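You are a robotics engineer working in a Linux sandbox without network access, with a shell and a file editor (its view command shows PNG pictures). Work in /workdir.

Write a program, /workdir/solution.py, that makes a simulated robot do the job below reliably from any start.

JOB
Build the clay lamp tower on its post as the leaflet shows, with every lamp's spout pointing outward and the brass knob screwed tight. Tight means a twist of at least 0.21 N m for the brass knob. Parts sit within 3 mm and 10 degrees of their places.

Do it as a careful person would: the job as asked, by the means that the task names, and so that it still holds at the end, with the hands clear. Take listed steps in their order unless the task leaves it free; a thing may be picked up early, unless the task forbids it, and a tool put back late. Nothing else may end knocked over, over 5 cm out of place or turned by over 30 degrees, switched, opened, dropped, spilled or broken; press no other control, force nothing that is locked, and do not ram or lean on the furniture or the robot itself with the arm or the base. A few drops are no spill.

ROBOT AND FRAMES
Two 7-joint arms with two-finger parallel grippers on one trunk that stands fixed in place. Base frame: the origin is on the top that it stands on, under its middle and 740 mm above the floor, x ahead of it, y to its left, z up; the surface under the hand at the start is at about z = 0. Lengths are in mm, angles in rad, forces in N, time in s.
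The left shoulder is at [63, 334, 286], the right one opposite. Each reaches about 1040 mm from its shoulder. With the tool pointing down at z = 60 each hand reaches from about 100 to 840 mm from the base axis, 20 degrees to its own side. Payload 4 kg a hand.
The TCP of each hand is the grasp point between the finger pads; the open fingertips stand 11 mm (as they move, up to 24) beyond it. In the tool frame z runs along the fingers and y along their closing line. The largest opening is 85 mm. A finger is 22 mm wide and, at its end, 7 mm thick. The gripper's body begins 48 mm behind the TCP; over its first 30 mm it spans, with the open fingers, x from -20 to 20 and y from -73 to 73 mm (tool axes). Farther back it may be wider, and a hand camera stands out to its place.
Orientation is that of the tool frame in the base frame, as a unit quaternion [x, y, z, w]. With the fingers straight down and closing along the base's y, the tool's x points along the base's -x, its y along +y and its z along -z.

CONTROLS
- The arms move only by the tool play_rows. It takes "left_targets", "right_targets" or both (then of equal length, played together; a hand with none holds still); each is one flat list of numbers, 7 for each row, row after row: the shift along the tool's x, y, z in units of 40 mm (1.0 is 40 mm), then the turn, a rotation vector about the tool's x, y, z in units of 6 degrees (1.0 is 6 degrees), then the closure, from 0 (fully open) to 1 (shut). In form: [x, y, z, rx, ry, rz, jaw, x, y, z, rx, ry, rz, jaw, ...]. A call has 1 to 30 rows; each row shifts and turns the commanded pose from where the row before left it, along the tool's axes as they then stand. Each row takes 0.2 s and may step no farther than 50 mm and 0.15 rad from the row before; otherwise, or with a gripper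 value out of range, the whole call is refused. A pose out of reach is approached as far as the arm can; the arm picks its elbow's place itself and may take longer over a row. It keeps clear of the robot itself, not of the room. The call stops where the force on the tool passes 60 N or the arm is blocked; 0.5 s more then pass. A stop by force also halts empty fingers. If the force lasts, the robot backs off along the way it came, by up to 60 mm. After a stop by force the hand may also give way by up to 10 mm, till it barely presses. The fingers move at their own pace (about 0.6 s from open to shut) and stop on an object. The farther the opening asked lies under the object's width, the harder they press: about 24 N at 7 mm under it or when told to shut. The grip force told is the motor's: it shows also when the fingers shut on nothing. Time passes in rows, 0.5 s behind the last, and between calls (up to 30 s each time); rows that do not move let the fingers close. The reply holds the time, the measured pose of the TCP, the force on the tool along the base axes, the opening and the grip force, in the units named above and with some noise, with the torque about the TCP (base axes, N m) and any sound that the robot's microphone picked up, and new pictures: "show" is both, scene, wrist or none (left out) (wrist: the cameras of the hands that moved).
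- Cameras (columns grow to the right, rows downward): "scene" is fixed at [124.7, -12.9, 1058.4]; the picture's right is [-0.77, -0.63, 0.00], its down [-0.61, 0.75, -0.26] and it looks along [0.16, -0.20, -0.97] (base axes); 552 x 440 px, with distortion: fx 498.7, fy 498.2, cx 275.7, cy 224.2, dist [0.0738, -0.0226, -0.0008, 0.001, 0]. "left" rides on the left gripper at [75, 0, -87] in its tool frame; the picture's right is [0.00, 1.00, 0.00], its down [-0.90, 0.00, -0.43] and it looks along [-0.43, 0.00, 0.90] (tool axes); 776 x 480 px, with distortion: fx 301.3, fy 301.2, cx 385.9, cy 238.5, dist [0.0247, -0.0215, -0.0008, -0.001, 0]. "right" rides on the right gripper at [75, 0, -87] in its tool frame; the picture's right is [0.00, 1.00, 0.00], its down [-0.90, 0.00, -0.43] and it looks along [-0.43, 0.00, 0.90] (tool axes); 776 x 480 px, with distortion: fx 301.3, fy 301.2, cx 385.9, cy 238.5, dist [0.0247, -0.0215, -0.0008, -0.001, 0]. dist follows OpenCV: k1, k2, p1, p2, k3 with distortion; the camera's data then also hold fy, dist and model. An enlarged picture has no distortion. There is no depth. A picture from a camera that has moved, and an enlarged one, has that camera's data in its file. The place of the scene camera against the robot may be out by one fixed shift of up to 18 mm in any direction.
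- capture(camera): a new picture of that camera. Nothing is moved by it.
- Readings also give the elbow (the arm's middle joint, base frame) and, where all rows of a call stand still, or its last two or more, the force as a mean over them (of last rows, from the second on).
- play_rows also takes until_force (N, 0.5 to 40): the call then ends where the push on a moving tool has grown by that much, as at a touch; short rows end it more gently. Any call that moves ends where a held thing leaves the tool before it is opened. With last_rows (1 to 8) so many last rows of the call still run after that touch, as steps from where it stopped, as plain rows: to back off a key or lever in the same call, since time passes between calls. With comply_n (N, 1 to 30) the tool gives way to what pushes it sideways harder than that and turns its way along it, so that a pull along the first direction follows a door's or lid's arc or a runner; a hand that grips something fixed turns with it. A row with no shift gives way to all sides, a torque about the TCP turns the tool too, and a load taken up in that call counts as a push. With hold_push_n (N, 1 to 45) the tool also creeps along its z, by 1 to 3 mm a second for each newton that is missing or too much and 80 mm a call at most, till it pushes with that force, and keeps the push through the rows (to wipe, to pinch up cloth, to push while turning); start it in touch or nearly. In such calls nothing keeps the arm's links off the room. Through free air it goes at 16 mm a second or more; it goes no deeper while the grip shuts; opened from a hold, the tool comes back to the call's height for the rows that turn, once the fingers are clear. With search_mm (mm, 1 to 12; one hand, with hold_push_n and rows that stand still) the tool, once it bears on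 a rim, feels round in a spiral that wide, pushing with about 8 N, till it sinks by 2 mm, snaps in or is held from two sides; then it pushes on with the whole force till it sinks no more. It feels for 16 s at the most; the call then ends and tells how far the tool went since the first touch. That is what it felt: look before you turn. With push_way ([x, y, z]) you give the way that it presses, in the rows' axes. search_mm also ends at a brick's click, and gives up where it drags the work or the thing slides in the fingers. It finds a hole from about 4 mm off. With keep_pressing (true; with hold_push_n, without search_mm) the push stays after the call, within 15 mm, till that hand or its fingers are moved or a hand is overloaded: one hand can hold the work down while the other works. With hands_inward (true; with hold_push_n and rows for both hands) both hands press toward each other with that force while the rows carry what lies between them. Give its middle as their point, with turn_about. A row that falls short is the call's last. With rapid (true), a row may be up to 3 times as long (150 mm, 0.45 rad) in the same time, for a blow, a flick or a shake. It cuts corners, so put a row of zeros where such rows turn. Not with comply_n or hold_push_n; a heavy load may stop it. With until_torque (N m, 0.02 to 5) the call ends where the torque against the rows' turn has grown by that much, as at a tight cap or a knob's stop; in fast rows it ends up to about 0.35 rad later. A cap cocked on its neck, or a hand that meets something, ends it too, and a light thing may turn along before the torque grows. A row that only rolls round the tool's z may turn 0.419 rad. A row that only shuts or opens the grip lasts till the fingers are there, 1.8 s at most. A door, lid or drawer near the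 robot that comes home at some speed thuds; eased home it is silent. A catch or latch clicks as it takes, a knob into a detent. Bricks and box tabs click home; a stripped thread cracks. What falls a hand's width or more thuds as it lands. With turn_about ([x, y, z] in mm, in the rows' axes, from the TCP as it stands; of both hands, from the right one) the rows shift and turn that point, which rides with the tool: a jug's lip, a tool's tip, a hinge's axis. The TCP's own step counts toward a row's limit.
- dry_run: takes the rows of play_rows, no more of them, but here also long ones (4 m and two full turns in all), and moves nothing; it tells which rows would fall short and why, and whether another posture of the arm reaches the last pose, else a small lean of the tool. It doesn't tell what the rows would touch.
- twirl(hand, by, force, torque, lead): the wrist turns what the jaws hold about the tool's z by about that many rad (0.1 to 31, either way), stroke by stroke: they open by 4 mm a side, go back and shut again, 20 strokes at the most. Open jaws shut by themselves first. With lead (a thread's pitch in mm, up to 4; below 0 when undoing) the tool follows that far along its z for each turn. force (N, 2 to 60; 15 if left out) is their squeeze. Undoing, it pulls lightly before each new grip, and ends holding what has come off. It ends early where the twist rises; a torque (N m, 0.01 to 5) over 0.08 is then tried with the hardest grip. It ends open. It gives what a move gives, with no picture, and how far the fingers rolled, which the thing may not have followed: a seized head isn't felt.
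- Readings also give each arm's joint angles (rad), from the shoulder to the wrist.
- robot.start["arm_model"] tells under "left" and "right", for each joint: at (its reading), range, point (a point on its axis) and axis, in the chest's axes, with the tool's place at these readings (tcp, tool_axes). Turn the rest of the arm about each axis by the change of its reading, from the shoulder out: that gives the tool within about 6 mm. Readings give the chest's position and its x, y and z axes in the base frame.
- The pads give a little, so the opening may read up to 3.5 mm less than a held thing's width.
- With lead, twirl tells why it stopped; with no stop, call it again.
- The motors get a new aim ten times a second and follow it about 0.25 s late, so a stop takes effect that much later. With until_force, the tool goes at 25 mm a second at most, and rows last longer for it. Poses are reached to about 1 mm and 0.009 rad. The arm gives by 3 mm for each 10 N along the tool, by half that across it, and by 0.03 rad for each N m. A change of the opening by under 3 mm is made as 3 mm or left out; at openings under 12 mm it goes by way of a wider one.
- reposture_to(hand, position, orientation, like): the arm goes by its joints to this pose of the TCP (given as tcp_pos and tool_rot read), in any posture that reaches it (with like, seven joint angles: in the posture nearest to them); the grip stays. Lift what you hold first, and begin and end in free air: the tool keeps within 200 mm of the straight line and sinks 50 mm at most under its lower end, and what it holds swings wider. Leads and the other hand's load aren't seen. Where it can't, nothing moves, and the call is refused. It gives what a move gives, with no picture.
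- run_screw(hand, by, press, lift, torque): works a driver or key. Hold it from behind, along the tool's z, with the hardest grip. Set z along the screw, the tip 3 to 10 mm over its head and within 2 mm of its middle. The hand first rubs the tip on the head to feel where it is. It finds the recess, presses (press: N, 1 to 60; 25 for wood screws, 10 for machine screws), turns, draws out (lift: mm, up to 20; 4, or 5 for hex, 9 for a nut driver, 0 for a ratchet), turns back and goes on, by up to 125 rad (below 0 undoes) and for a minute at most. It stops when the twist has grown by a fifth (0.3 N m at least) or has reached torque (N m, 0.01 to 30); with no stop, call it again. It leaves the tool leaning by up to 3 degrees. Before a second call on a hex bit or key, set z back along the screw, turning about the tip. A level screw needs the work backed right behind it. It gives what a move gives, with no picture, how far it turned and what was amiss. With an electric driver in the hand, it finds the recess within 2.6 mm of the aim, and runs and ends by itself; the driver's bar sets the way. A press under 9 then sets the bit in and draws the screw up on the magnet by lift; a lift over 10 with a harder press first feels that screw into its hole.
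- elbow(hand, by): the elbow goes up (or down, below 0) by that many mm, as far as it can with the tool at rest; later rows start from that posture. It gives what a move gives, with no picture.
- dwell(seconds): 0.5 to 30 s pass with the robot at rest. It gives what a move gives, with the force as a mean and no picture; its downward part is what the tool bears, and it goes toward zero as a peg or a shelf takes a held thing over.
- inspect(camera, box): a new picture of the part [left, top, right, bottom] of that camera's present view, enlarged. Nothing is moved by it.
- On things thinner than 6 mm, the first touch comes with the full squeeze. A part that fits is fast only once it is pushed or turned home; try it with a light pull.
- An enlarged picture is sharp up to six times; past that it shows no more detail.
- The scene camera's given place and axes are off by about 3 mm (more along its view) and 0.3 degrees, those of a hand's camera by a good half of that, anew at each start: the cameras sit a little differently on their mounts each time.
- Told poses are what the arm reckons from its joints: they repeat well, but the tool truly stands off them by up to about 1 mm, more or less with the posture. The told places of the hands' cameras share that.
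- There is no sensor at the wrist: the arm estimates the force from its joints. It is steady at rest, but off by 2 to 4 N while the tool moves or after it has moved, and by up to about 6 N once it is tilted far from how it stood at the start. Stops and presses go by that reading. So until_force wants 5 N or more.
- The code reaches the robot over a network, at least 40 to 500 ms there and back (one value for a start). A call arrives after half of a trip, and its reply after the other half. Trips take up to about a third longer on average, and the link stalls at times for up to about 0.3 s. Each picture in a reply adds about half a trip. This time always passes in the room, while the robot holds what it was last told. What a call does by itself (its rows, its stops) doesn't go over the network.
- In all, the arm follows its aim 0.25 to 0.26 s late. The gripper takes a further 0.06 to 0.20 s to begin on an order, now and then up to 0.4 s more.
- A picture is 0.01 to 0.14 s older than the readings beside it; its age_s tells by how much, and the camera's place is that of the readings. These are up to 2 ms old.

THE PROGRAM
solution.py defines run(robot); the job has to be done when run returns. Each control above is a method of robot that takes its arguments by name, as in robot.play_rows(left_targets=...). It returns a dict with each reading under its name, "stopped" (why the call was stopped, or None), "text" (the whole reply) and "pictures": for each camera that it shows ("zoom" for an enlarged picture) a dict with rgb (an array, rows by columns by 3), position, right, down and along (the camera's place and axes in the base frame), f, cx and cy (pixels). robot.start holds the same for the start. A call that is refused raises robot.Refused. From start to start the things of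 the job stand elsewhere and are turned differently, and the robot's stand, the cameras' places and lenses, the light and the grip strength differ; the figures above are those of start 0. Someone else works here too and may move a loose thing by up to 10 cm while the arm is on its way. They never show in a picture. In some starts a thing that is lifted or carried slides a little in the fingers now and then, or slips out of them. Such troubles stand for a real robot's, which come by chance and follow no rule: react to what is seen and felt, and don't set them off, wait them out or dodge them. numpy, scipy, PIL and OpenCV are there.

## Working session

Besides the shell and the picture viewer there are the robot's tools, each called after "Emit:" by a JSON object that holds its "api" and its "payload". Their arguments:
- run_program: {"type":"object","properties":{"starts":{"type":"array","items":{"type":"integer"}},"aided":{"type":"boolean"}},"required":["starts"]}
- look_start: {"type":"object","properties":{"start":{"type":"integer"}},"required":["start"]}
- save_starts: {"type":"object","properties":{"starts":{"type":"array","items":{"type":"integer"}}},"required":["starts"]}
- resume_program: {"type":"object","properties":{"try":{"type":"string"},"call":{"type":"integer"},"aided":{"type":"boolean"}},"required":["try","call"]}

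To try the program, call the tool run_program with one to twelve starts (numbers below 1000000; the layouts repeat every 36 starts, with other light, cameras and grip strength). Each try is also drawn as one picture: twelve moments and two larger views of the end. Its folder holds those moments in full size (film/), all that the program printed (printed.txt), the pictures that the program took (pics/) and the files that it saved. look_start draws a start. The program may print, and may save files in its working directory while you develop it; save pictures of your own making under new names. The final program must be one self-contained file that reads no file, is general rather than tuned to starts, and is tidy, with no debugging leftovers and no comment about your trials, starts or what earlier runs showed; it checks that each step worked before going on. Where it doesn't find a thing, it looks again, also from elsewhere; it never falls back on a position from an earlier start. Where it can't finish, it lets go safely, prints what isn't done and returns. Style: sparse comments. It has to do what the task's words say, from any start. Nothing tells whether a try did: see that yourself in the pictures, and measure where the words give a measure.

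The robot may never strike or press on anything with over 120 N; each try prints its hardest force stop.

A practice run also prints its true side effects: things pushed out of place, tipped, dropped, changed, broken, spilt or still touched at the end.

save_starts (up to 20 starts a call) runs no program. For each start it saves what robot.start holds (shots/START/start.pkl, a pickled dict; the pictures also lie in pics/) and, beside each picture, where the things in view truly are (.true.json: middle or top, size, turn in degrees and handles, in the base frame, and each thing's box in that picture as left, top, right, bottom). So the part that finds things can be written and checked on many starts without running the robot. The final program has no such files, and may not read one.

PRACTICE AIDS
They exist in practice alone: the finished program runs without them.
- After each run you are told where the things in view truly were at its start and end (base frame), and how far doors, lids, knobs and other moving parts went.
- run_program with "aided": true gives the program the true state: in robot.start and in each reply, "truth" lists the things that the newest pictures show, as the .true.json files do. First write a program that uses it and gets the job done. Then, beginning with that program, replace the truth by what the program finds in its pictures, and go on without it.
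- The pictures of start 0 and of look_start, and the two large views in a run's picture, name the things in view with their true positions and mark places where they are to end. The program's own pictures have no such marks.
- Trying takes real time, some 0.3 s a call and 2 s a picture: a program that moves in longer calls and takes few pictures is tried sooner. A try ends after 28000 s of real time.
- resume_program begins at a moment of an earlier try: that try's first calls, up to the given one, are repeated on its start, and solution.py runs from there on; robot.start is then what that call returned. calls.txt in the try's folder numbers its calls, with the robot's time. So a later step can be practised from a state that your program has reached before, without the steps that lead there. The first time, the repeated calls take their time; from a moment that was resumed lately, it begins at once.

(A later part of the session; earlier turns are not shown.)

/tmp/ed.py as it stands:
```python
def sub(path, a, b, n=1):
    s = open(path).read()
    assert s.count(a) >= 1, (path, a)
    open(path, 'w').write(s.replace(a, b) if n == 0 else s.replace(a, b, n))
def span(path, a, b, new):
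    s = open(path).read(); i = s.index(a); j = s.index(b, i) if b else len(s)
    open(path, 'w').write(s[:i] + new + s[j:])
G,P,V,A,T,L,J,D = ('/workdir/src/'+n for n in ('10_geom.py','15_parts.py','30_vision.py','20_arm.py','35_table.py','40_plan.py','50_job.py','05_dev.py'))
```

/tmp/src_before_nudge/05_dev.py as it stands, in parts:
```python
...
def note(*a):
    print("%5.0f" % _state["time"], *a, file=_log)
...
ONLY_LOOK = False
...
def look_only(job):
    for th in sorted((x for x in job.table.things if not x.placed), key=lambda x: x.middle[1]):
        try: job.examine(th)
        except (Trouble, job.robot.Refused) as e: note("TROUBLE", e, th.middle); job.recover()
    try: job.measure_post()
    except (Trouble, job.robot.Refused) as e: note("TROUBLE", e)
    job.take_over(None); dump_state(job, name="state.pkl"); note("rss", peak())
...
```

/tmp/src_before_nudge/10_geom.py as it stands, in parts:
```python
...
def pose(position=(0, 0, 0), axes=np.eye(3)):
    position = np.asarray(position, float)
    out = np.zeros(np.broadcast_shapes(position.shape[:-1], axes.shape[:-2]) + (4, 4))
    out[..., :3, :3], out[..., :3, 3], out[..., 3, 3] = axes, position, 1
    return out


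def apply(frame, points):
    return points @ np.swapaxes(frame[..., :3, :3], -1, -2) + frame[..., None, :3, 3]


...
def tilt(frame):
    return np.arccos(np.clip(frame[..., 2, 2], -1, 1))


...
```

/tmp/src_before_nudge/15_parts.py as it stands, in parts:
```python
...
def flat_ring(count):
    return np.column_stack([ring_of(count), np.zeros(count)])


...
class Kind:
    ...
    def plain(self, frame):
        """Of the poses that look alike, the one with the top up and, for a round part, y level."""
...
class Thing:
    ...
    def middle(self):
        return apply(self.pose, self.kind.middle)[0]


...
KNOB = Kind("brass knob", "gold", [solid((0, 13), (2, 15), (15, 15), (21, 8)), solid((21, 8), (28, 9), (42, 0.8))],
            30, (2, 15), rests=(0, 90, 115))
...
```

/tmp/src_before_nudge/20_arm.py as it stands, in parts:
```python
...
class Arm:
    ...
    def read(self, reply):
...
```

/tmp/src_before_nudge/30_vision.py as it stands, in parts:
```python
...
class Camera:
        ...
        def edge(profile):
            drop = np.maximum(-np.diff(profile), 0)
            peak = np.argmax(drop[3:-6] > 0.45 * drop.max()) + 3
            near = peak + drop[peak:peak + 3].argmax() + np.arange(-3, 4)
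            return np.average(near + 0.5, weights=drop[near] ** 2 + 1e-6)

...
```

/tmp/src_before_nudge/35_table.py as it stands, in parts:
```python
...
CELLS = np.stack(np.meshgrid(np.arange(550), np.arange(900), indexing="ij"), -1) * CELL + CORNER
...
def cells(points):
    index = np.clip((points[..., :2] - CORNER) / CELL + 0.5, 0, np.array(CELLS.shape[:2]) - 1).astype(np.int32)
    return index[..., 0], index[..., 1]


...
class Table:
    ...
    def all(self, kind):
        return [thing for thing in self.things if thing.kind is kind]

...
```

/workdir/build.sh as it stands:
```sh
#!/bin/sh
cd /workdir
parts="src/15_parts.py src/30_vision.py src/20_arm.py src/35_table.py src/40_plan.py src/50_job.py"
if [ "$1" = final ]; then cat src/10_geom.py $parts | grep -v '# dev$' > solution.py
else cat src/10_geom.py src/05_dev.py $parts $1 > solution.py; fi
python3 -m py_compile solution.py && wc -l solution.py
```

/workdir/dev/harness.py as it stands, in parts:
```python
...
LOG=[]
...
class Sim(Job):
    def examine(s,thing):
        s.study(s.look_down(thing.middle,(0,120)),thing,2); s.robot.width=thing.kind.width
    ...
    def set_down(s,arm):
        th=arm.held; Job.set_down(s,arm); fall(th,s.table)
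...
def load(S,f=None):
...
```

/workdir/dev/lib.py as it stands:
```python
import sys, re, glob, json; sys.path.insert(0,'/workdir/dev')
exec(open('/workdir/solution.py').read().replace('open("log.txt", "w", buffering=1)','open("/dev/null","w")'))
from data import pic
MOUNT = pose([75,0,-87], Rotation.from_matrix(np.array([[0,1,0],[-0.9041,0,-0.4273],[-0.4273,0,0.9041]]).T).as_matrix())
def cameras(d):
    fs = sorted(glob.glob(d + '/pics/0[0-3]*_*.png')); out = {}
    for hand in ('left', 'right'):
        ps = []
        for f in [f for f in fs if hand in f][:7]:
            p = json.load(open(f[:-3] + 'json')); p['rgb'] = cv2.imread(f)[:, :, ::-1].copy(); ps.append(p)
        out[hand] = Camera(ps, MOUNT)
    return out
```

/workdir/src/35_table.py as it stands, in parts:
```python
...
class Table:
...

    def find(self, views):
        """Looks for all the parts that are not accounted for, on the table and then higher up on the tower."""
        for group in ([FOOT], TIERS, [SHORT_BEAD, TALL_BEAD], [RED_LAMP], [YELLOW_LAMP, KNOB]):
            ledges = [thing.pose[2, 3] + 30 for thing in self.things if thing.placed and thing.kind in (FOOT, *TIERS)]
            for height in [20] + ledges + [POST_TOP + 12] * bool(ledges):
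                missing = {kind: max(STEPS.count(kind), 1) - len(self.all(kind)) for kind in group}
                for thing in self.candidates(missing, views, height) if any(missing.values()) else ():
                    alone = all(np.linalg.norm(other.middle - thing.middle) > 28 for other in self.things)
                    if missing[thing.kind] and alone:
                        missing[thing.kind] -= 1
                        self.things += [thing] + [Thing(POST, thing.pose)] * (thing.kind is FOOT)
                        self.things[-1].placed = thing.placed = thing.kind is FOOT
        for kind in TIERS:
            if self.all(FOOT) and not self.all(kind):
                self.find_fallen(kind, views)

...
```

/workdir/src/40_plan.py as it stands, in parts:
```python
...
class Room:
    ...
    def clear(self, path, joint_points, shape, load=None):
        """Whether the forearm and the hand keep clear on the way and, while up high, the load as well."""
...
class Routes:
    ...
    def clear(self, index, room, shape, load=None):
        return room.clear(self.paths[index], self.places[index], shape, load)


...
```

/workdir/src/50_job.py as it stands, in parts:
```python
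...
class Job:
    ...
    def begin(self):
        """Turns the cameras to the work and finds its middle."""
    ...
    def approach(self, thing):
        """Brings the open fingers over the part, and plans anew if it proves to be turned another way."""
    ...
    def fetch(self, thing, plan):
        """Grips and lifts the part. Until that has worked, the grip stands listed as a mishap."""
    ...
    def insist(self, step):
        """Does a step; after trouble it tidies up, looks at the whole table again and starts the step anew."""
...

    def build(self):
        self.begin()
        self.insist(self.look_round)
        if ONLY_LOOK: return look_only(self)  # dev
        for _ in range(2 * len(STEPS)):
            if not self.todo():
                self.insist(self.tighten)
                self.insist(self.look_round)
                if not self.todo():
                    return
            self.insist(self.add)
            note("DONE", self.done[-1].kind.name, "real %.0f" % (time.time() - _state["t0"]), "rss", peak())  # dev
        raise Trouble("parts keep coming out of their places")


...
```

```bash
cd /workdir && python3 - <<'E'
exec(open('/tmp/ed.py').read())
sub(T,'''    def find(self, views):''','''    def may_roll_off(self, thing):
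        """Whether a round part lies on its side at the edge of a board."""
        around = self.level[cells(thing.middle + 12 * flat_ring(12))]
        lying = not thing.kind.period and tilt(thing.pose) > 1
        return lying and np.ptp(around) > 0 and thing.middle[2] > thing.kind.width / 2 + 2

    def find(self, views):''')
sub(J,'''    def build(self):
        self.begin()
        self.insist(self.look_round)
        if ONLY_LOOK: return look_only(self)  # dev
''','''    def secure(self):
        """Moves what may roll off a board to a safe spot before the work begins. One attempt is made."""
        for thing in filter(self.table.may_roll_off, self.table.things) if not self.attempt else ():
            self.examine(thing)
            if self.table.may_roll_off(thing):
                plan = self.approach(thing)
                self.fetch(thing, plan)
                self.set_down(plan.arm)

    def build(self):
        self.begin()
        self.insist(self.look_round)
        if ONLY_LOOK: return look_only(self)  # dev
        self.insist(self.secure)
''')
E
./build.sh && ls my/states | tr '\n' ' ' && cat > /tmp/t2.py <<'E'
exec(open('/workdir/dev/harness.py').read())
np.set_printoptions(linewidth=250,precision=1,suppress=True)
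fs=[(int(os.path.basename(f)[:-4]),f) for f in glob.glob('/workdir/my/states/*.pkl')]
for d in sorted(glob.glob('/workdir/runs/038_start*')+glob.glob('/workdir/runs/028_start*')):
    f=sorted(glob.glob(d+'/state_*.pkl'))[:1]
    if f: fs.append((int(d.split('start')[1]),f[0]))
for S,f in sorted(fs):
    job=load(S%36,f); t=job.table
    lying=[th for th in t.things if not th.kind.period and tilt(th.pose)>1]
    hit=[th for th in lying if t.may_roll_off(th)]
    if hit:
        LOG.clear(); print(S,S%36,[(th.kind.name,th.middle,round(np.degrees(tilt(th.pose)))) for th in hit])
        try: job.secure()
        except Trouble as e: print('   TROUBLE',e)
        print('   ',[l for l in LOG if l.startswith('plan') or 'set down' in l or 'LIMIT' in l])
E
OMP_NUM_THREADS=1 timeout 550 python3 /tmp/t2.py
```

```text
1917 solution.py
10.pkl 11.pkl 12.pkl 13.pkl 15.pkl 2.pkl 22.pkl 24.pkl 25.pkl 28.pkl 30.pkl 31.pkl 33.pkl 35.pkl 4.pkl 5.pkl 6.pkl 7.pkl 8.pkl 9.pkl 6 6 [('brass knob', array([ 273.3, -523.5,   24.7]), 91)]
    ['plan brass knob right cost 3.0 SHIFT w30 tilt 91 lean 63 az 0 z 21 | world slant 28 toward -132', '   set down at [ 388.6 -381.2   15.4] tilt 15']
11 11 [('brass knob', array([ 428.6, -574.8,   25.2]), 92)]
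    ['plan brass knob right cost 2.5 SHIFT w30 tilt 92 lean 63 az 0 z 21 | world slant 29 toward -85', '   set down at [ 401.4 -638.8    3.4] tilt 15']
13 13 [('brass knob', array([ 320.4, -627.1,   27.7]), 87)]
    ['plan brass knob right cost 1.5 SHIFT w30 tilt 87 lean 63 az 0 z 21 | world slant 24 toward -74', '   set down at [ 384.7 -487.3   15.4] tilt 15']
15 15 [('brass knob', array([ 153.4, -273.9,   26.8]), 89)]
    ['plan brass knob right cost 12.1 SHIFT w42 tilt 89 lean 151 az 16 z 21 | world slant 45 toward 172', '   set down at [ 372.2 -112.5   26.9] tilt 90']
24 24 [('brass knob', array([ 169.2, -181.4,   26.7]), 89)]
    ['plan brass knob right cost 10.4 SHIFT w30 tilt 89 lean 90 az -15 z 11 | world slant 15 toward -66', '   set down at [ 482.4 -122.4    8.7] tilt 42']
51 15 [('brass knob', array([ 152.9, -274.2,   21.4]), 95)]
    ['plan brass knob left cost 17.5 SHIFT w30 tilt 95 lean 125 az 0 z -6 | world slant 30 toward -104', '   set down at [356.  -77.9  30.7] tilt 107']
83 11 [('brass knob', array([ 429.2, -575.1,   24.2]), 92)]
    ['plan brass knob right cost 2.7 SHIFT w30 tilt 92 lean 63 az 0 z 21 | world slant 29 toward -85', '   set down at [ 401.4 -638.8    3.4] tilt 15']
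87 15 [('brass knob', array([ 154.3, -273.3,   26. ]), 93)]
    ['plan brass knob left cost 8.2 SHIFT w30 tilt 93 lean 105 az -15 z 3 | world slant 19 toward -99', '   set down at [356.  -77.   26.8] tilt 87']
96 24 [('brass knob', array([ 169.7, -181.2,   24.5]), 94)]
    ['plan brass knob right cost 11.4 SHIFT w30 tilt 94 lean 90 az -15 z 5 | world slant 16 toward -70', '   set down at [ 380.  -235.9    8.7] tilt 42']
150 6 [('brass knob', array([ 273.6, -522.6,   24.6]), 99)]
    ['plan brass knob right cost 2.9 SHIFT w30 tilt 99 lean 63 az 0 z 21 | world slant 36 toward -133', '   set down at [ 387.4 -385.5   18.1] tilt 28']
155 11 [('brass knob', array([ 430.3, -576.3,   25.5]), 94)]
    ['plan brass knob right cost 2.3 SHIFT w30 tilt 94 lean 63 az 0 z 21 | world slant 31 toward -86', '   set down at [ 403.4 -638.8    3.4] tilt 15']
157 13 [('brass knob', array([ 320.8, -624.1,   24.9]), 91)]
    ['plan brass knob right cost 2.5 SHIFT w30 tilt 91 lean 63 az 0 z 21 | world slant 28 toward -76', '   set down at [ 384.7 -483.3   15.4] tilt 15']
159 15 [('brass knob', array([ 153.5, -269.9,   25.3]), 94)]
    ['plan brass knob left cost 11.0 SHIFT w30 tilt 94 lean 125 az 0 z -4 | world slant 31 toward -102', '   set down at [354.  -77.9  30.7] tilt 107']
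```

```bash
cd /workdir && python3 - <<'E'
exec(open('/tmp/ed.py').read())
span(T,'    def may_roll_off','    def find(self','''    def may_roll_off(self, thing):
        """Whether a round part lies on its side on a board, a short roll from the edge."""
        track = apply(thing.kind.plain(thing.pose), np.array([[0, y, np.mean(thing.kind.band)] for y in (-14, 0, 14)]))
        lying = not thing.kind.period and tilt(thing.pose) > 1
        return lying and np.ptp(self.level[cells(track)]) > 0 and thing.middle[2] > thing.kind.width / 2 + 2

''')
E
./build.sh && OMP_NUM_THREADS=1 timeout 550 python3 /tmp/t2.py; for r in 016_start15 021_start51 027_start51 028_start51 028_start87; do echo $r; grep "plan brass\|TROUBLE" runs/$r/log.txt | cut -c1-130; done
```

```text
1917 solution.py
15 15 [('brass knob', array([ 153.4, -273.9,   26.8]), 89)]
    ['plan brass knob right cost 12.1 SHIFT w42 tilt 89 lean 151 az 16 z 21 | world slant 45 toward 172', '   set down at [ 372.2 -112.5   26.9] tilt 90']
22 22 [('brass knob', array([ 387.5, -265.3,   27. ]), 84)]
    ['plan brass knob right cost 2.0 SHIFT w30 tilt 84 lean 63 az 0 z 21 | world slant 21 toward 114', '   set down at [380.6 330.5  18.1] tilt 28']
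51 15 [('brass knob', array([ 152.9, -274.2,   21.4]), 95)]
    ['plan brass knob left cost 17.5 SHIFT w30 tilt 95 lean 125 az 0 z -6 | world slant 30 toward -104', '   set down at [356.  -77.9  30.7] tilt 107']
87 15 [('brass knob', array([ 154.3, -273.3,   26. ]), 93)]
    ['plan brass knob left cost 8.2 SHIFT w30 tilt 93 lean 105 az -15 z 3 | world slant 19 toward -99', '   set down at [356.  -77.   26.8] tilt 87']
94 22 [('brass knob', array([ 387.9, -265. ,   22.9]), 88)]
    ['plan brass knob right cost 5.2 SHIFT w30 tilt 88 lean 90 az 0 z 11 | world slant 2 toward 113', '   set down at [ 397.  -327.8    8.7] tilt 42']
159 15 [('brass knob', array([ 153.5, -269.9,   25.3]), 94)]
    ['plan brass knob left cost 11.0 SHIFT w30 tilt 94 lean 125 az 0 z -4 | world slant 31 toward -102', '   set down at [354.  -77.9  30.7] tilt 107']
016_start15
  802 plan brass knob right cost 8.5 SHIFT w42 tilt 89 lean 180 az -120 z 21 | world slant 30 toward -8
  841 plan brass knob right cost 1.9 SHIFT w30 tilt 90 lean 63 az 0 z 21 | world slant 27 toward -59
  889 plan brass knob right cost 1.4 direct tilt 0 lean 0 az -75 z 28 | world slant 0 toward 82
021_start51
  807 TROUBLE the right arm did not get where it was sent
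  849 TROUBLE no red lamp was found
  885 TROUBLE no red lamp was found
  919 TROUBLE no red lamp was found
  954 TROUBLE no red lamp was found
  988 TROUBLE no red lamp was found
 1025 TROUBLE no red lamp was found
027_start51
  889 plan brass knob left cost 11.2 SHIFT w30 tilt 90 lean 125 az 0 z -4 | world slant 35 toward -98
  939 plan brass knob left cost 4.6 SHIFT w30 tilt 114 lean 105 az 0 z 4 | world slant 9 toward -108
  986 plan brass knob left cost 1.4 direct tilt 0 lean 0 az 60 z 28 | world slant 0 toward -73
028_start51
  775 plan brass knob left cost 8.3 SHIFT w30 tilt 88 lean 105 az -15 z 6 | world slant 22 toward -98
  826 plan brass knob left cost 1.4 direct tilt 0 lean 0 az 60 z 28 | world slant 0 toward -51
028_start87
  637 TROUBLE the narrow tier slipped from the fingers
  979 plan brass knob left cost 8.3 SHIFT w30 tilt 91 lean 105 az -15 z 3 | world slant 21 toward -98
 1033 plan brass knob left cost 1.5 direct tilt 0 lean 0 az 90 z 28 | world slant 0 toward -71
```

```bash
cd /workdir && ./build.sh
```

```text
1917 solution.py
```

Emit:
{"api": "run_program", "payload": {"starts": [195,159,231,267,238,202], "aided": true}}

```text
start 195: the program ran to its end; ended at 1310 s after 985 calls; force stops 0; side effects: none; picture: runs/043_start195/film.png
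truly, at the start (base frame, mm): lamp tower foot middle [247.0, 112.0, 97.0], turned -175.0 degrees; short bead middle [419.0, 160.0, 14.0], turned -31.0 degrees; wide tier middle [333.0, 395.0, 28.0], turned -45.0 degrees; red oil lamp middle [189.0, 259.0, 25.0], turned -75.0 degrees; red oil lamp middle [184.0, 341.0, 25.0], turned -110.0 degrees; red oil lamp middle [187.0, 420.0, 25.0], turned -60.0 degrees; red oil lamp middle [279.0, 256.0, 25.0], turned -100.0 degrees; tall bead middle [362.0, -7.0, 35.0], turned -85.0 degrees; narrow tier middle [385.0, -207.0, 28.0], turned -164.0 degrees; yellow oil lamp middle [170.0, -32.0, 25.0], turned -31.0 degrees; yellow oil lamp middle [184.0, -117.0, 25.0], turned -110.0 degrees; yellow oil lamp middle [154.0, -202.0, 25.0], turned -36.0 degrees; yellow oil lamp middle [282.0, -53.0, 25.0], turned 82.0 degrees; brass knob middle [154.0, -274.0, 27.0], turned -96.0 degrees; narrow tier board middle [288.0, -139.0, 6.0], turned -90.0 degrees; leaflet middle [576.0, 150.0, 133.0], turned -92.0 degrees
truly, at the end (base frame, mm): lamp tower foot middle [247.0, 112.0, 97.0], turned -175.0 degrees; short bead middle [248.0, 112.0, 54.0], turned -92.0 degrees; wide tier middle [247.0, 113.0, 84.0], turned 4.0 degrees; red oil lamp middle [253.0, 33.0, 81.0], turned 3.0 degrees; red oil lamp middle [327.0, 119.0, 81.0], turned 95.0 degrees; red oil lamp middle [241.0, 192.0, 81.0], turned -175.0 degrees; red oil lamp middle [168.0, 107.0, 81.0], turned -84.0 degrees; tall bead middle [247.0, 113.0, 123.0], turned -55.0 degrees; narrow tier middle [247.0, 113.0, 162.0], turned -86.0 degrees; yellow oil lamp middle [207.0, 67.0, 159.0], turned -38.0 degrees; yellow oil lamp middle [287.0, 159.0, 159.0], turned 140.0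 degrees; yellow oil lamp middle [292.0, 73.0, 159.0], turned 49.0 degrees; yellow oil lamp middle [201.0, 153.0, 159.0], turned -129.0 degrees; brass knob middle [247.0, 112.0, 199.0], turned 61.0 degrees; cloth middle [276.0, 702.0, 26.0], its own corners [[272.0, 703.0, 1.0], [232.0, 795.0, 10.0], [225.0, 653.0, 16.0], [220.0, 599.0, 1.0]], 20% lying open; wide tier board middle [288.0, 360.0, 6.0], turned -90.0 degrees
Trouble: the wide tier slipped from the fingers
Trouble: the brass knob slipped from the fingers

start 159: the program ran to its end; ended at 1368 s after 897 calls; force stops 0; side effects: none; picture: runs/043_start159/film.png
truly, at the start (base frame, mm): lamp tower foot middle [247.0, 112.0, 97.0], turned -175.0 degrees; short bead middle [419.0, 160.0, 14.0], turned -31.0 degrees; wide tier middle [333.0, 395.0, 28.0], turned -45.0 degrees; red oil lamp middle [189.0, 259.0, 25.0], turned -75.0 degrees; red oil lamp middle [184.0, 341.0, 25.0], turned -110.0 degrees; red oil lamp middle [188.0, 420.0, 25.0], turned -60.0 degrees; red oil lamp middle [279.0, 256.0, 25.0], turned -100.0 degrees; tall bead middle [362.0, -7.0, 35.0], turned -85.0 degrees; narrow tier middle [385.0, -207.0, 28.0], turned -164.0 degrees; yellow oil lamp middle [170.0, -32.0, 25.0], turned -32.0 degrees; yellow oil lamp middle [184.0, -118.0, 25.0], turned -110.0 degrees; yellow oil lamp middle [153.0, -202.0, 25.0], turned -36.0 degrees; yellow oil lamp middle [282.0, -53.0, 25.0], turned 82.0 degrees; brass knob middle [154.0, -274.0, 27.0], turned -96.0 degrees; wide tier board middle [288.0, 360.0, 6.0], turned -90.0 degrees; leaflet middle [576.0, 149.0, 133.0], turned -92.0 degrees
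truly, at the end (base frame, mm): lamp tower foot middle [250.0, 108.0, 97.0], turned -177.0 degrees; short bead middle [250.0, 109.0, 54.0], turned -93.0 degrees; wide tier middle [250.0, 109.0, 84.0], turned 3.0 degrees; red oil lamp middle [169.0, 105.0, 81.0], turned -88.0 degrees; red oil lamp middle [330.0, 113.0, 81.0], turned 93.0 degrees; red oil lamp middle [253.0, 29.0, 81.0], turned 3.0 degrees; red oil lamp middle [246.0, 189.0, 81.0], turned -176.0 degrees; tall bead middle [250.0, 108.0, 123.0], turned -85.0 degrees; narrow tier middle [250.0, 108.0, 162.0], turned -87.0 degrees; yellow oil lamp middle [204.0, 149.0, 159.0], turned -131.0 degrees; yellow oil lamp middle [290.0, 154.0, 159.0], turned 140.0 degrees; yellow oil lamp middle [209.0, 64.0, 159.0], turned -41.0 degrees; yellow oil lamp middle [295.0, 69.0, 159.0], turned 49.0 degrees; brass knob middle [250.0, 108.0, 199.0], turned -47.0 degrees; cloth middle [276.0, 702.0, 26.0], its own corners [[273.0, 703.0, 1.0], [233.0, 795.0, 10.0], [225.0, 652.0, 16.0], [221.0, 599.0, 1.0]], 20% lying open; wide tier board middle [288.0, 360.0, 6.0], turned -90.0 degrees

start 231: the program ran to its end; ended at 1319 s after 909 calls; force stops 0; side effects: none; picture: runs/043_start231/film.png
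truly, at the start (base frame, mm): lamp tower foot middle [247.0, 112.0, 97.0], turned -175.0 degrees; short bead middle [419.0, 160.0, 14.0], turned -31.0 degrees; wide tier middle [333.0, 395.0, 28.0], turned -45.0 degrees; red oil lamp middle [189.0, 259.0, 25.0], turned -75.0 degrees; red oil lamp middle [184.0, 341.0, 25.0], turned -110.0 degrees; red oil lamp middle [188.0, 420.0, 25.0], turned -60.0 degrees; red oil lamp middle [279.0, 256.0, 25.0], turned -100.0 degrees; tall bead middle [362.0, -7.0, 35.0], turned -85.0 degrees; narrow tier middle [385.0, -207.0, 28.0], turned -164.0 degrees; yellow oil lamp middle [170.0, -32.0, 25.0], turned -32.0 degrees; yellow oil lamp middle [184.0, -118.0, 25.0], turned -110.0 degrees; yellow oil lamp middle [153.0, -202.0, 25.0], turned -36.0 degrees; yellow oil lamp middle [282.0, -53.0, 25.0], turned 82.0 degrees; brass knob middle [154.0, -274.0, 27.0], turned -96.0 degrees; leaflet middle [576.0, 149.0, 133.0], turned -92.0 degrees; wide tier board middle [288.0, 360.0, 6.0], turned -90.0 degrees
truly, at the end (base frame, mm): lamp tower foot middle [247.0, 112.0, 97.0], turned -175.0 degrees; short bead middle [247.0, 113.0, 54.0], turned 59.0 degrees; wide tier middle [247.0, 112.0, 84.0], turned -85.0 degrees; red oil lamp middle [254.0, 33.0, 81.0], turned 4.0 degrees; red oil lamp middle [328.0, 119.0, 81.0], turned 95.0 degrees; red oil lamp middle [240.0, 192.0, 81.0], turned -175.0 degrees; red oil lamp middle [168.0, 105.0, 81.0], turned -84.0 degrees; tall bead middle [248.0, 112.0, 123.0], turned 4.0 degrees; narrow tier middle [247.0, 112.0, 162.0], turned -86.0 degrees; yellow oil lamp middle [208.0, 66.0, 159.0], turned -41.0 degrees; yellow oil lamp middle [202.0, 152.0, 159.0], turned -131.0 degrees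; yellow oil lamp middle [293.0, 73.0, 159.0], turned 49.0 degrees; yellow oil lamp middle [288.0, 159.0, 159.0], turned 140.0 degrees; brass knob middle [247.0, 112.0, 199.0], turned 106.0 degrees; cloth middle [276.0, 702.0, 26.0], its own corners [[273.0, 703.0, 1.0], [233.0, 795.0, 10.0], [225.0, 652.0, 16.0], [221.0, 599.0, 1.0]], 20% lying open; wide tier board middle [288.0, 360.0, 6.0], turned -90.0 degrees
Trouble: the yellow lamp has been moved

start 267: the program ran to its end; ended at 1257 s after 784 calls; force stops 0; side effects: none; picture: runs/043_start267/film.png
truly, at the start (base frame, mm): lamp tower foot middle [247.0, 112.0, 97.0], turned -175.0 degrees; short bead middle [419.0, 160.0, 14.0], turned -31.0 degrees; wide tier middle [333.0, 395.0, 28.0], turned -45.0 degrees; red oil lamp middle [189.0, 259.0, 25.0], turned -75.0 degrees; red oil lamp middle [184.0, 341.0, 25.0], turned -110.0 degrees; red oil lamp middle [188.0, 420.0, 25.0], turned -60.0 degrees; red oil lamp middle [279.0, 256.0, 25.0], turned -100.0 degrees; tall bead middle [362.0, -7.0, 35.0], turned -85.0 degrees; narrow tier middle [385.0, -207.0, 28.0], turned -164.0 degrees; yellow oil lamp middle [170.0, -32.0, 25.0], turned -32.0 degrees; yellow oil lamp middle [184.0, -118.0, 25.0], turned -110.0 degrees; yellow oil lamp middle [153.0, -202.0, 25.0], turned -36.0 degrees; yellow oil lamp middle [282.0, -53.0, 25.0], turned 82.0 degrees; brass knob middle [154.0, -274.0, 27.0], turned -96.0 degrees; leaflet middle [576.0, 149.0, 133.0], turned -92.0 degrees; narrow tier board middle [288.0, -139.0, 6.0], turned -90.0 degrees
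truly, at the end (base frame, mm): lamp tower foot middle [247.0, 113.0, 97.0], turned -177.0 degrees; short bead middle [246.0, 113.0, 54.0], turned -3.0 degrees; wide tier middle [247.0, 113.0, 84.0], turned -86.0 degrees; red oil lamp middle [253.0, 34.0, 81.0], turned 4.0 degrees; red oil lamp middle [242.0, 192.0, 81.0], turned -176.0 degrees; red oil lamp middle [327.0, 118.0, 81.0], turned 94.0 degrees; red oil lamp middle [168.0, 108.0, 81.0], turned -86.0 degrees; tall bead middle [248.0, 113.0, 123.0], turned -87.0 degrees; narrow tier middle [247.0, 113.0, 162.0], turned -87.0 degrees; yellow oil lamp middle [203.0, 155.0, 159.0], turned -132.0 degrees; yellow oil lamp middle [288.0, 159.0, 159.0], turned 139.0 degrees; yellow oil lamp middle [207.0, 68.0, 159.0], turned -41.0 degrees; yellow oil lamp middle [293.0, 73.0, 159.0], turned 48.0 degrees; brass knob middle [247.0, 113.0, 199.0], turned 43.0 degrees; cloth middle [276.0, 702.0, 26.0], its own corners [[273.0, 703.0, 1.0], [233.0, 795.0, 10.0], [225.0, 652.0, 16.0], [221.0, 599.0, 1.0]], 20% lying open; wide tier board middle [288.0, 360.0, 6.0], turned -90.0 degrees

start 238: the program ran to its end; ended at 1107 s after 813 calls; force stops 0; side effects: none; picture: runs/043_start238/film.png
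truly, at the start (base frame, mm): lamp tower foot middle [398.0, 110.0, 97.0], turned -90.0 degrees; short bead middle [518.0, 205.0, 19.0], turned -129.0 degrees; wide tier middle [441.0, 462.0, 28.0], turned -90.0 degrees; red oil lamp middle [300.0, 252.0, 25.0], turned -169.0 degrees; red oil lamp middle [284.0, 341.0, 25.0], turned -110.0 degrees; red oil lamp middle [235.0, 473.0, 16.0], turned -172.0 degrees; red oil lamp middle [415.0, 265.0, 25.0], turned -140.0 degrees; tall bead middle [374.0, -196.0, 35.0], turned -26.0 degrees; narrow tier middle [500.0, -199.0, 28.0], turned -168.0 degrees; yellow oil lamp middle [255.0, -13.0, 25.0], turned 49.0 degrees; yellow oil lamp middle [284.0, -119.0, 25.0], turned -110.0 degrees; yellow oil lamp middle [470.0, -29.0, 25.0], turned -57.0 degrees; yellow oil lamp middle [379.0, -34.0, 25.0], turned -100.0 degrees; brass knob middle [388.0, -265.0, 27.0], turned 113.0 degrees; wide tier board middle [388.0, 360.0, 6.0], turned -90.0 degrees; leaflet middle [665.0, 148.0, 133.0], turned -88.0 degrees
truly, at the end (base frame, mm): lamp tower foot middle [398.0, 110.0, 97.0], turned -90.0 degrees; short bead middle [397.0, 111.0, 54.0], turned -168.0 degrees; wide tier middle [398.0, 111.0, 84.0], turned -91.0 degrees; red oil lamp middle [398.0, 191.0, 81.0], turned 179.0 degrees; red oil lamp middle [318.0, 112.0, 81.0], turned -90.0 degrees; red oil lamp middle [477.0, 109.0, 81.0], turned 89.0 degrees; red oil lamp middle [396.0, 31.0, 81.0], turned 0.0 degrees; tall bead middle [397.0, 112.0, 123.0], turned 65.0 degrees; narrow tier middle [397.0, 111.0, 162.0], turned -91.0 degrees; yellow oil lamp middle [353.0, 69.0, 159.0], turned -47.0 degrees; yellow oil lamp middle [354.0, 155.0, 159.0], turned -135.0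 degrees; yellow oil lamp middle [439.0, 68.0, 159.0], turned 44.0 degrees; yellow oil lamp middle [441.0, 154.0, 159.0], turned 135.0 degrees; brass knob middle [398.0, 110.0, 199.0], turned -17.0 degrees; cloth middle [376.0, 702.0, 26.0], its own corners [[372.0, 703.0, 1.0], [332.0, 795.0, 10.0], [325.0, 653.0, 16.0], [320.0, 599.0, 1.0]], 20% lying open; narrow tier board middle [388.0, -140.0, 6.0], turned -90.0 degrees

start 202: the program ran to its end; ended at 1390 s after 961 calls; force stops 0; side effects: none; picture: runs/043_start202/film.png
truly, at the start (base frame, mm): lamp tower foot middle [398.0, 110.0, 97.0], turned -90.0 degrees; short bead middle [518.0, 205.0, 19.0], turned -129.0 degrees; wide tier middle [441.0, 462.0, 28.0], turned -90.0 degrees; red oil lamp middle [300.0, 252.0, 25.0], turned -169.0 degrees; red oil lamp middle [284.0, 341.0, 25.0], turned -110.0 degrees; red oil lamp middle [235.0, 473.0, 16.0], turned -172.0 degrees; red oil lamp middle [415.0, 265.0, 25.0], turned -140.0 degrees; tall bead middle [374.0, -196.0, 35.0], turned -26.0 degrees; narrow tier middle [500.0, -199.0, 28.0], turned -168.0 degrees; yellow oil lamp middle [255.0, -13.0, 25.0], turned 49.0 degrees; yellow oil lamp middle [284.0, -119.0, 25.0], turned -110.0 degrees; yellow oil lamp middle [470.0, -29.0, 25.0], turned -57.0 degrees; yellow oil lamp middle [379.0, -34.0, 25.0], turned -100.0 degrees; brass knob middle [388.0, -265.0, 27.0], turned 113.0 degrees; narrow tier board middle [388.0, -140.0, 6.0], turned -90.0 degrees; wide tier board middle [388.0, 360.0, 6.0], turned -90.0 degrees
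truly, at the end (base frame, mm): lamp tower foot middle [398.0, 111.0, 97.0], turned -91.0 degrees; short bead middle [398.0, 111.0, 54.0], turned -11.0 degrees; wide tier middle [397.0, 110.0, 84.0], turned 179.0 degrees; red oil lamp middle [399.0, 191.0, 81.0], turned 180.0 degrees; red oil lamp middle [317.0, 112.0, 81.0], turned -91.0 degrees; red oil lamp middle [477.0, 108.0, 81.0], turned 89.0 degrees; red oil lamp middle [396.0, 30.0, 81.0], turned -1.0 degrees; tall bead middle [397.0, 111.0, 123.0], turned 6.0 degrees; narrow tier middle [398.0, 111.0, 162.0], turned 179.0 degrees; yellow oil lamp middle [439.0, 66.0, 159.0], turned 44.0 degrees; yellow oil lamp middle [356.0, 155.0, 159.0], turned -136.0 degrees; yellow oil lamp middle [442.0, 152.0, 159.0], turned 134.0 degrees; yellow oil lamp middle [354.0, 69.0, 159.0], turned -46.0 degrees; brass knob middle [398.0, 111.0, 199.0], turned -7.0 degrees; cloth middle [376.0, 702.0, 26.0], its own corners [[372.0, 703.0, 1.0], [332.0, 795.0, 10.0], [325.0, 653.0, 16.0], [320.0, 599.0, 1.0]], 20% lying open; narrow tier board middle [388.0, -140.0, 6.0], turned -90.0 degrees
Trouble: the tall bead slipped from the fingers
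Trouble: the fingers met something on the way to the tall bead
```

```bash
cd /workdir; for d in runs/043_start*; do echo $d; grep "plan brass\|TROUBLE\|KNOB after\|wring\|KNOB twirled" $d/log.txt | cut -c1-95; done; grep -n "tower d" runs/043_start159/log.txt | awk '{print $1,$2,$4,$5,$6,$7,$8,$9}' | head -8; grep "stopped\|searched" runs/043_start159/log.txt | cut -c1-150 | head
```

```text
runs/043_start159
   89 plan brass knob left cost 11.2 SHIFT w30 tilt 90 lean 125 az 0 z 5 | world slant 35 towar
 1014 plan brass knob right cost 5.2 SHIFT w30 tilt 115 lean 105 az 0 z 4 | world slant 10 towa
 1072 plan brass knob right cost 1.3 direct tilt 0 lean 0 az -75 z 28 | world slant 0 toward 64
 1310    KNOB twirled excess 16 foot -177.0
 1316    wring False 3.4 29.0 -0.761
 1318    KNOB after excess 16 foot -177.0
runs/043_start195
   79 plan brass knob left cost 11.2 SHIFT w30 tilt 89 lean 125 az 0 z 5 | world slant 36 towar
  210 TROUBLE the wide tier slipped from the fingers
  918 plan brass knob right cost 5.0 SHIFT w30 tilt 114 lean 90 az 0 z 11 | world slant 24 towa
  933 TROUBLE the brass knob slipped from the fingers
  983 plan brass knob left cost 7.4 SHIFT w30 tilt 115 lean 105 az 15 z 3 | world slant 17 towa
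 1030 plan brass knob left cost 1.4 direct tilt 0 lean 0 az 60 z 28 | world slant 0 toward -63
 1265    KNOB twirled excess 16 foot -175.0
 1270    wring False 5.2 29.1 0.691
 1271    KNOB after excess 16 foot -175.0
runs/043_start202
   72 plan brass knob right cost 1.8 SHIFT w30 tilt 87 lean 63 az 0 z 21 | world slant 24 towar
  619 TROUBLE the tall bead slipped from the fingers
  734 TROUBLE the fingers met something on the way to the tall bead
 1102 plan brass knob left cost 1.4 direct tilt 0 lean 0 az -75 z 28 | world slant 0 toward -73
 1337    KNOB twirled excess 17 foot -91.0
 1344    wring False 5.8 29.1 0.574
 1345    KNOB after excess 18 foot -91.0
runs/043_start231
   83 plan brass knob left cost 11.2 SHIFT w30 tilt 89 lean 125 az 0 z 5 | world slant 36 towar
  814 TROUBLE the yellow lamp has been moved
  964 plan brass knob right cost 4.7 SHIFT w30 tilt 114 lean 90 az 0 z 11 | world slant 24 towa
 1016 plan brass knob right cost 1.4 direct tilt 0 lean 0 az -135 z 28 | world slant 0 toward 3
 1262    KNOB twirled excess 15 foot -175.0
 1268    wring False 5.6 28.9 -0.681
 1269    KNOB after excess 15 foot -175.0
runs/043_start238
   66 plan brass knob right cost 1.9 SHIFT w30 tilt 89 lean 63 az 0 z 21 | world slant 26 towar
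  826 plan brass knob right cost 1.3 direct tilt 0 lean 0 az -135 z 28 | world slant 0 toward 3
 1058    KNOB twirled excess 16 foot -90.0
 1064    wring False 6.2 28.9 -0.965
 1065    KNOB after excess 17 foot -90.0
runs/043_start267
  896 plan brass knob left cost 8.1 SHIFT w30 tilt 93 lean 105 az -15 z 3 | world slant 19 towa
  954 plan brass knob left cost 1.4 direct tilt 0 lean 0 az 30 z 28 | world slant 0 toward -64
 1199    KNOB twirled excess 17 foot -177.0
 1206    wring False 6.6 28.7 0.482
 1207    KNOB after excess 18 foot -177.0
37: 169 d[-2.2 -3.1 0.2] r-1.4 foot m0.46
44: 201 d[ 0.8 -0.4 0.1] r0.4 foot
57: 246 d[-1.4 0.6 0.3] r-0.9 foot m0.54
86: 369 d[-0.1 1.3 -0. ] r-0.1 wide
115: 480 d[ 0.2 -0.4 0. ] r-0.0
132: 538 d[-0.4 0.2 -0.1] r0.4 wide tier
147: 588 d[ 0.3 0.6 -0.4] r0.4 wide
161: 636 d[-0.5 -1.5 -0.4] r-0.6 wide tier
  188    stopped: the force on the tool changed by as much as was asked; the c [256.6 119.   69.5] [-0.8  0.9  2.6] 39.5
  707    stopped: the force on the tool changed by as much as was asked; the c [248.5 104.7 210.1] [-1.1 -0.3 -0.4] 39.2
  732    searched [ 4.7 -5.9 -0.8] [-1.7 -2.   9.5]
 1316    stopped: the torque grew by the amount asked; the commanded pose is n [250.2 108.8 207.2] [-2.1 -0.4 -0.7] 29.0
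```

```bash
cd /workdir && grep -n "knob" runs/043_start267/log.txt | head -5 | cut -c1-150; cat > /tmp/t3.py <<'E'
exec(open('/workdir/dev/harness.py').read())
np.set_printoptions(linewidth=250,precision=1,suppress=True)
for S in (267,231):
    f=sorted(glob.glob('/workdir/runs/043_start%d/state_*.pkl'%S))[0]
    job=load(15,f); t=job.table; th=t.all(KNOB)[0]
    track = apply(th.kind.plain(th.pose), np.array([[0, y, np.mean(th.kind.band)] for y in (-14, 0, 14)]))
    on=CELLS[(t.level>0)&(CELLS[...,1]<50)]
    print(S,th.middle,np.degrees(tilt(th.pose)),th.pose[:3,2],track,t.level[cells(track)],on.min(0),on.max(0))
E
OMP_NUM_THREADS=1 python3 /tmp/t3.py
```

```text
9:   62    off: brass knob [ 157.4 -262.9   33.2] err [ 3.4 11.1  6.2] tilt 23/90 dyaw 0.0
223:  884    look brass knob [0. 0. 0.]
224:  887    look brass knob [  0. 150.   0.]
225:  887    examine brass knob m0.51 n86 err [ 0.7  1.3 -0.4] tilt 93/90 dyaw 0.0 #635
229:  896 plan brass knob left cost 8.1 SHIFT w30 tilt 93 lean 105 az -15 z 3 | world slant 19 toward -97
267 [ 157.4 -262.9   33.2] 22.856786073353234 [0.3 0.2 0.9] [[ 161.8 -277.1   21.7]
 [ 153.5 -265.8   21.7]
 [ 145.2 -254.5   21.7]] [ 0. 12.  0.] [ 148. -276.] [428.   2.]
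231 [ 153.9 -273.4   27. ] 88.722859831915 [-0.1 -1.   0. ] [[ 141.7 -259.1   26.7]
 [ 155.5 -261.    26.7]
 [ 169.4 -262.8   26.7]] [ 0. 12. 12.] [ 150. -276.] [430.   4.]
```

```bash
cd /workdir && python3 - <<'E'
exec(open('/tmp/ed.py').read())
sub(T,'lying = not thing.kind.period and tilt(thing.pose) > 1','lying = not thing.kind.period and tilt(thing.pose) > 0.2')
sub(T,'"""Whether a round part lies on its side on a board, a short roll from the edge."""','"""Whether a round part has toppled on a board and lies a short roll from the edge."""')
E
./build.sh && cat > /tmp/t4.py <<'E'
exec(open('/workdir/dev/harness.py').read())
np.set_printoptions(linewidth=250,precision=0,suppress=True)
fs=[(int(os.path.basename(f)[:-4]),f) for f in glob.glob('/workdir/my/states/*.pkl')]
for d in sorted(glob.glob('/workdir/runs/0[2-4][0-9]_start*')):
    f=sorted(glob.glob(d+'/state_00[4-7]*.pkl'))[:1]
    if f: fs.append((int(d.split('start')[1]),f[0]))
n=0; seen={}
for S,f in sorted(fs):
    try: job=load(S%36,f)
    except Exception: continue
    t=job.table
    if job.done: continue
    n+=1; hit=[th for th in t.things if t.may_roll_off(th)]
    seen.setdefault(S%36,[]).append(','.join('%s:%d'%(th.kind.name[:5],np.degrees(tilt(th.pose))) for th in hit) or '-')
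print(n,len(seen)); [print(k,v) for k,v in sorted(seen.items()) if set(v)!={'-'}]
E
OMP_NUM_THREADS=1 timeout 500 python3 /tmp/t4.py
```

```text
1917 solution.py
74 28
15 ['brass:88', 'brass:94', 'brass:94', 'brass:92', 'brass:93', 'brass:89', 'brass:88', 'brass:88', 'brass:22']
18 ['brass:92']
22 ['brass:83', 'brass:84', 'brass:87', 'brass:87', 'brass:88']
```

```bash
cd /workdir && ./build.sh final && cp solution.py final_044.py && awk 'length>120' solution.py | wc -l; grep -c "note(\|# dev\|open(\|pickle" solution.py; for s in 217 222 223 226 229 303 234 274 241 246 249 251; do ls -d runs/*_start$s 2>/dev/null; done
```

```text
1769 solution.py
0
0
```

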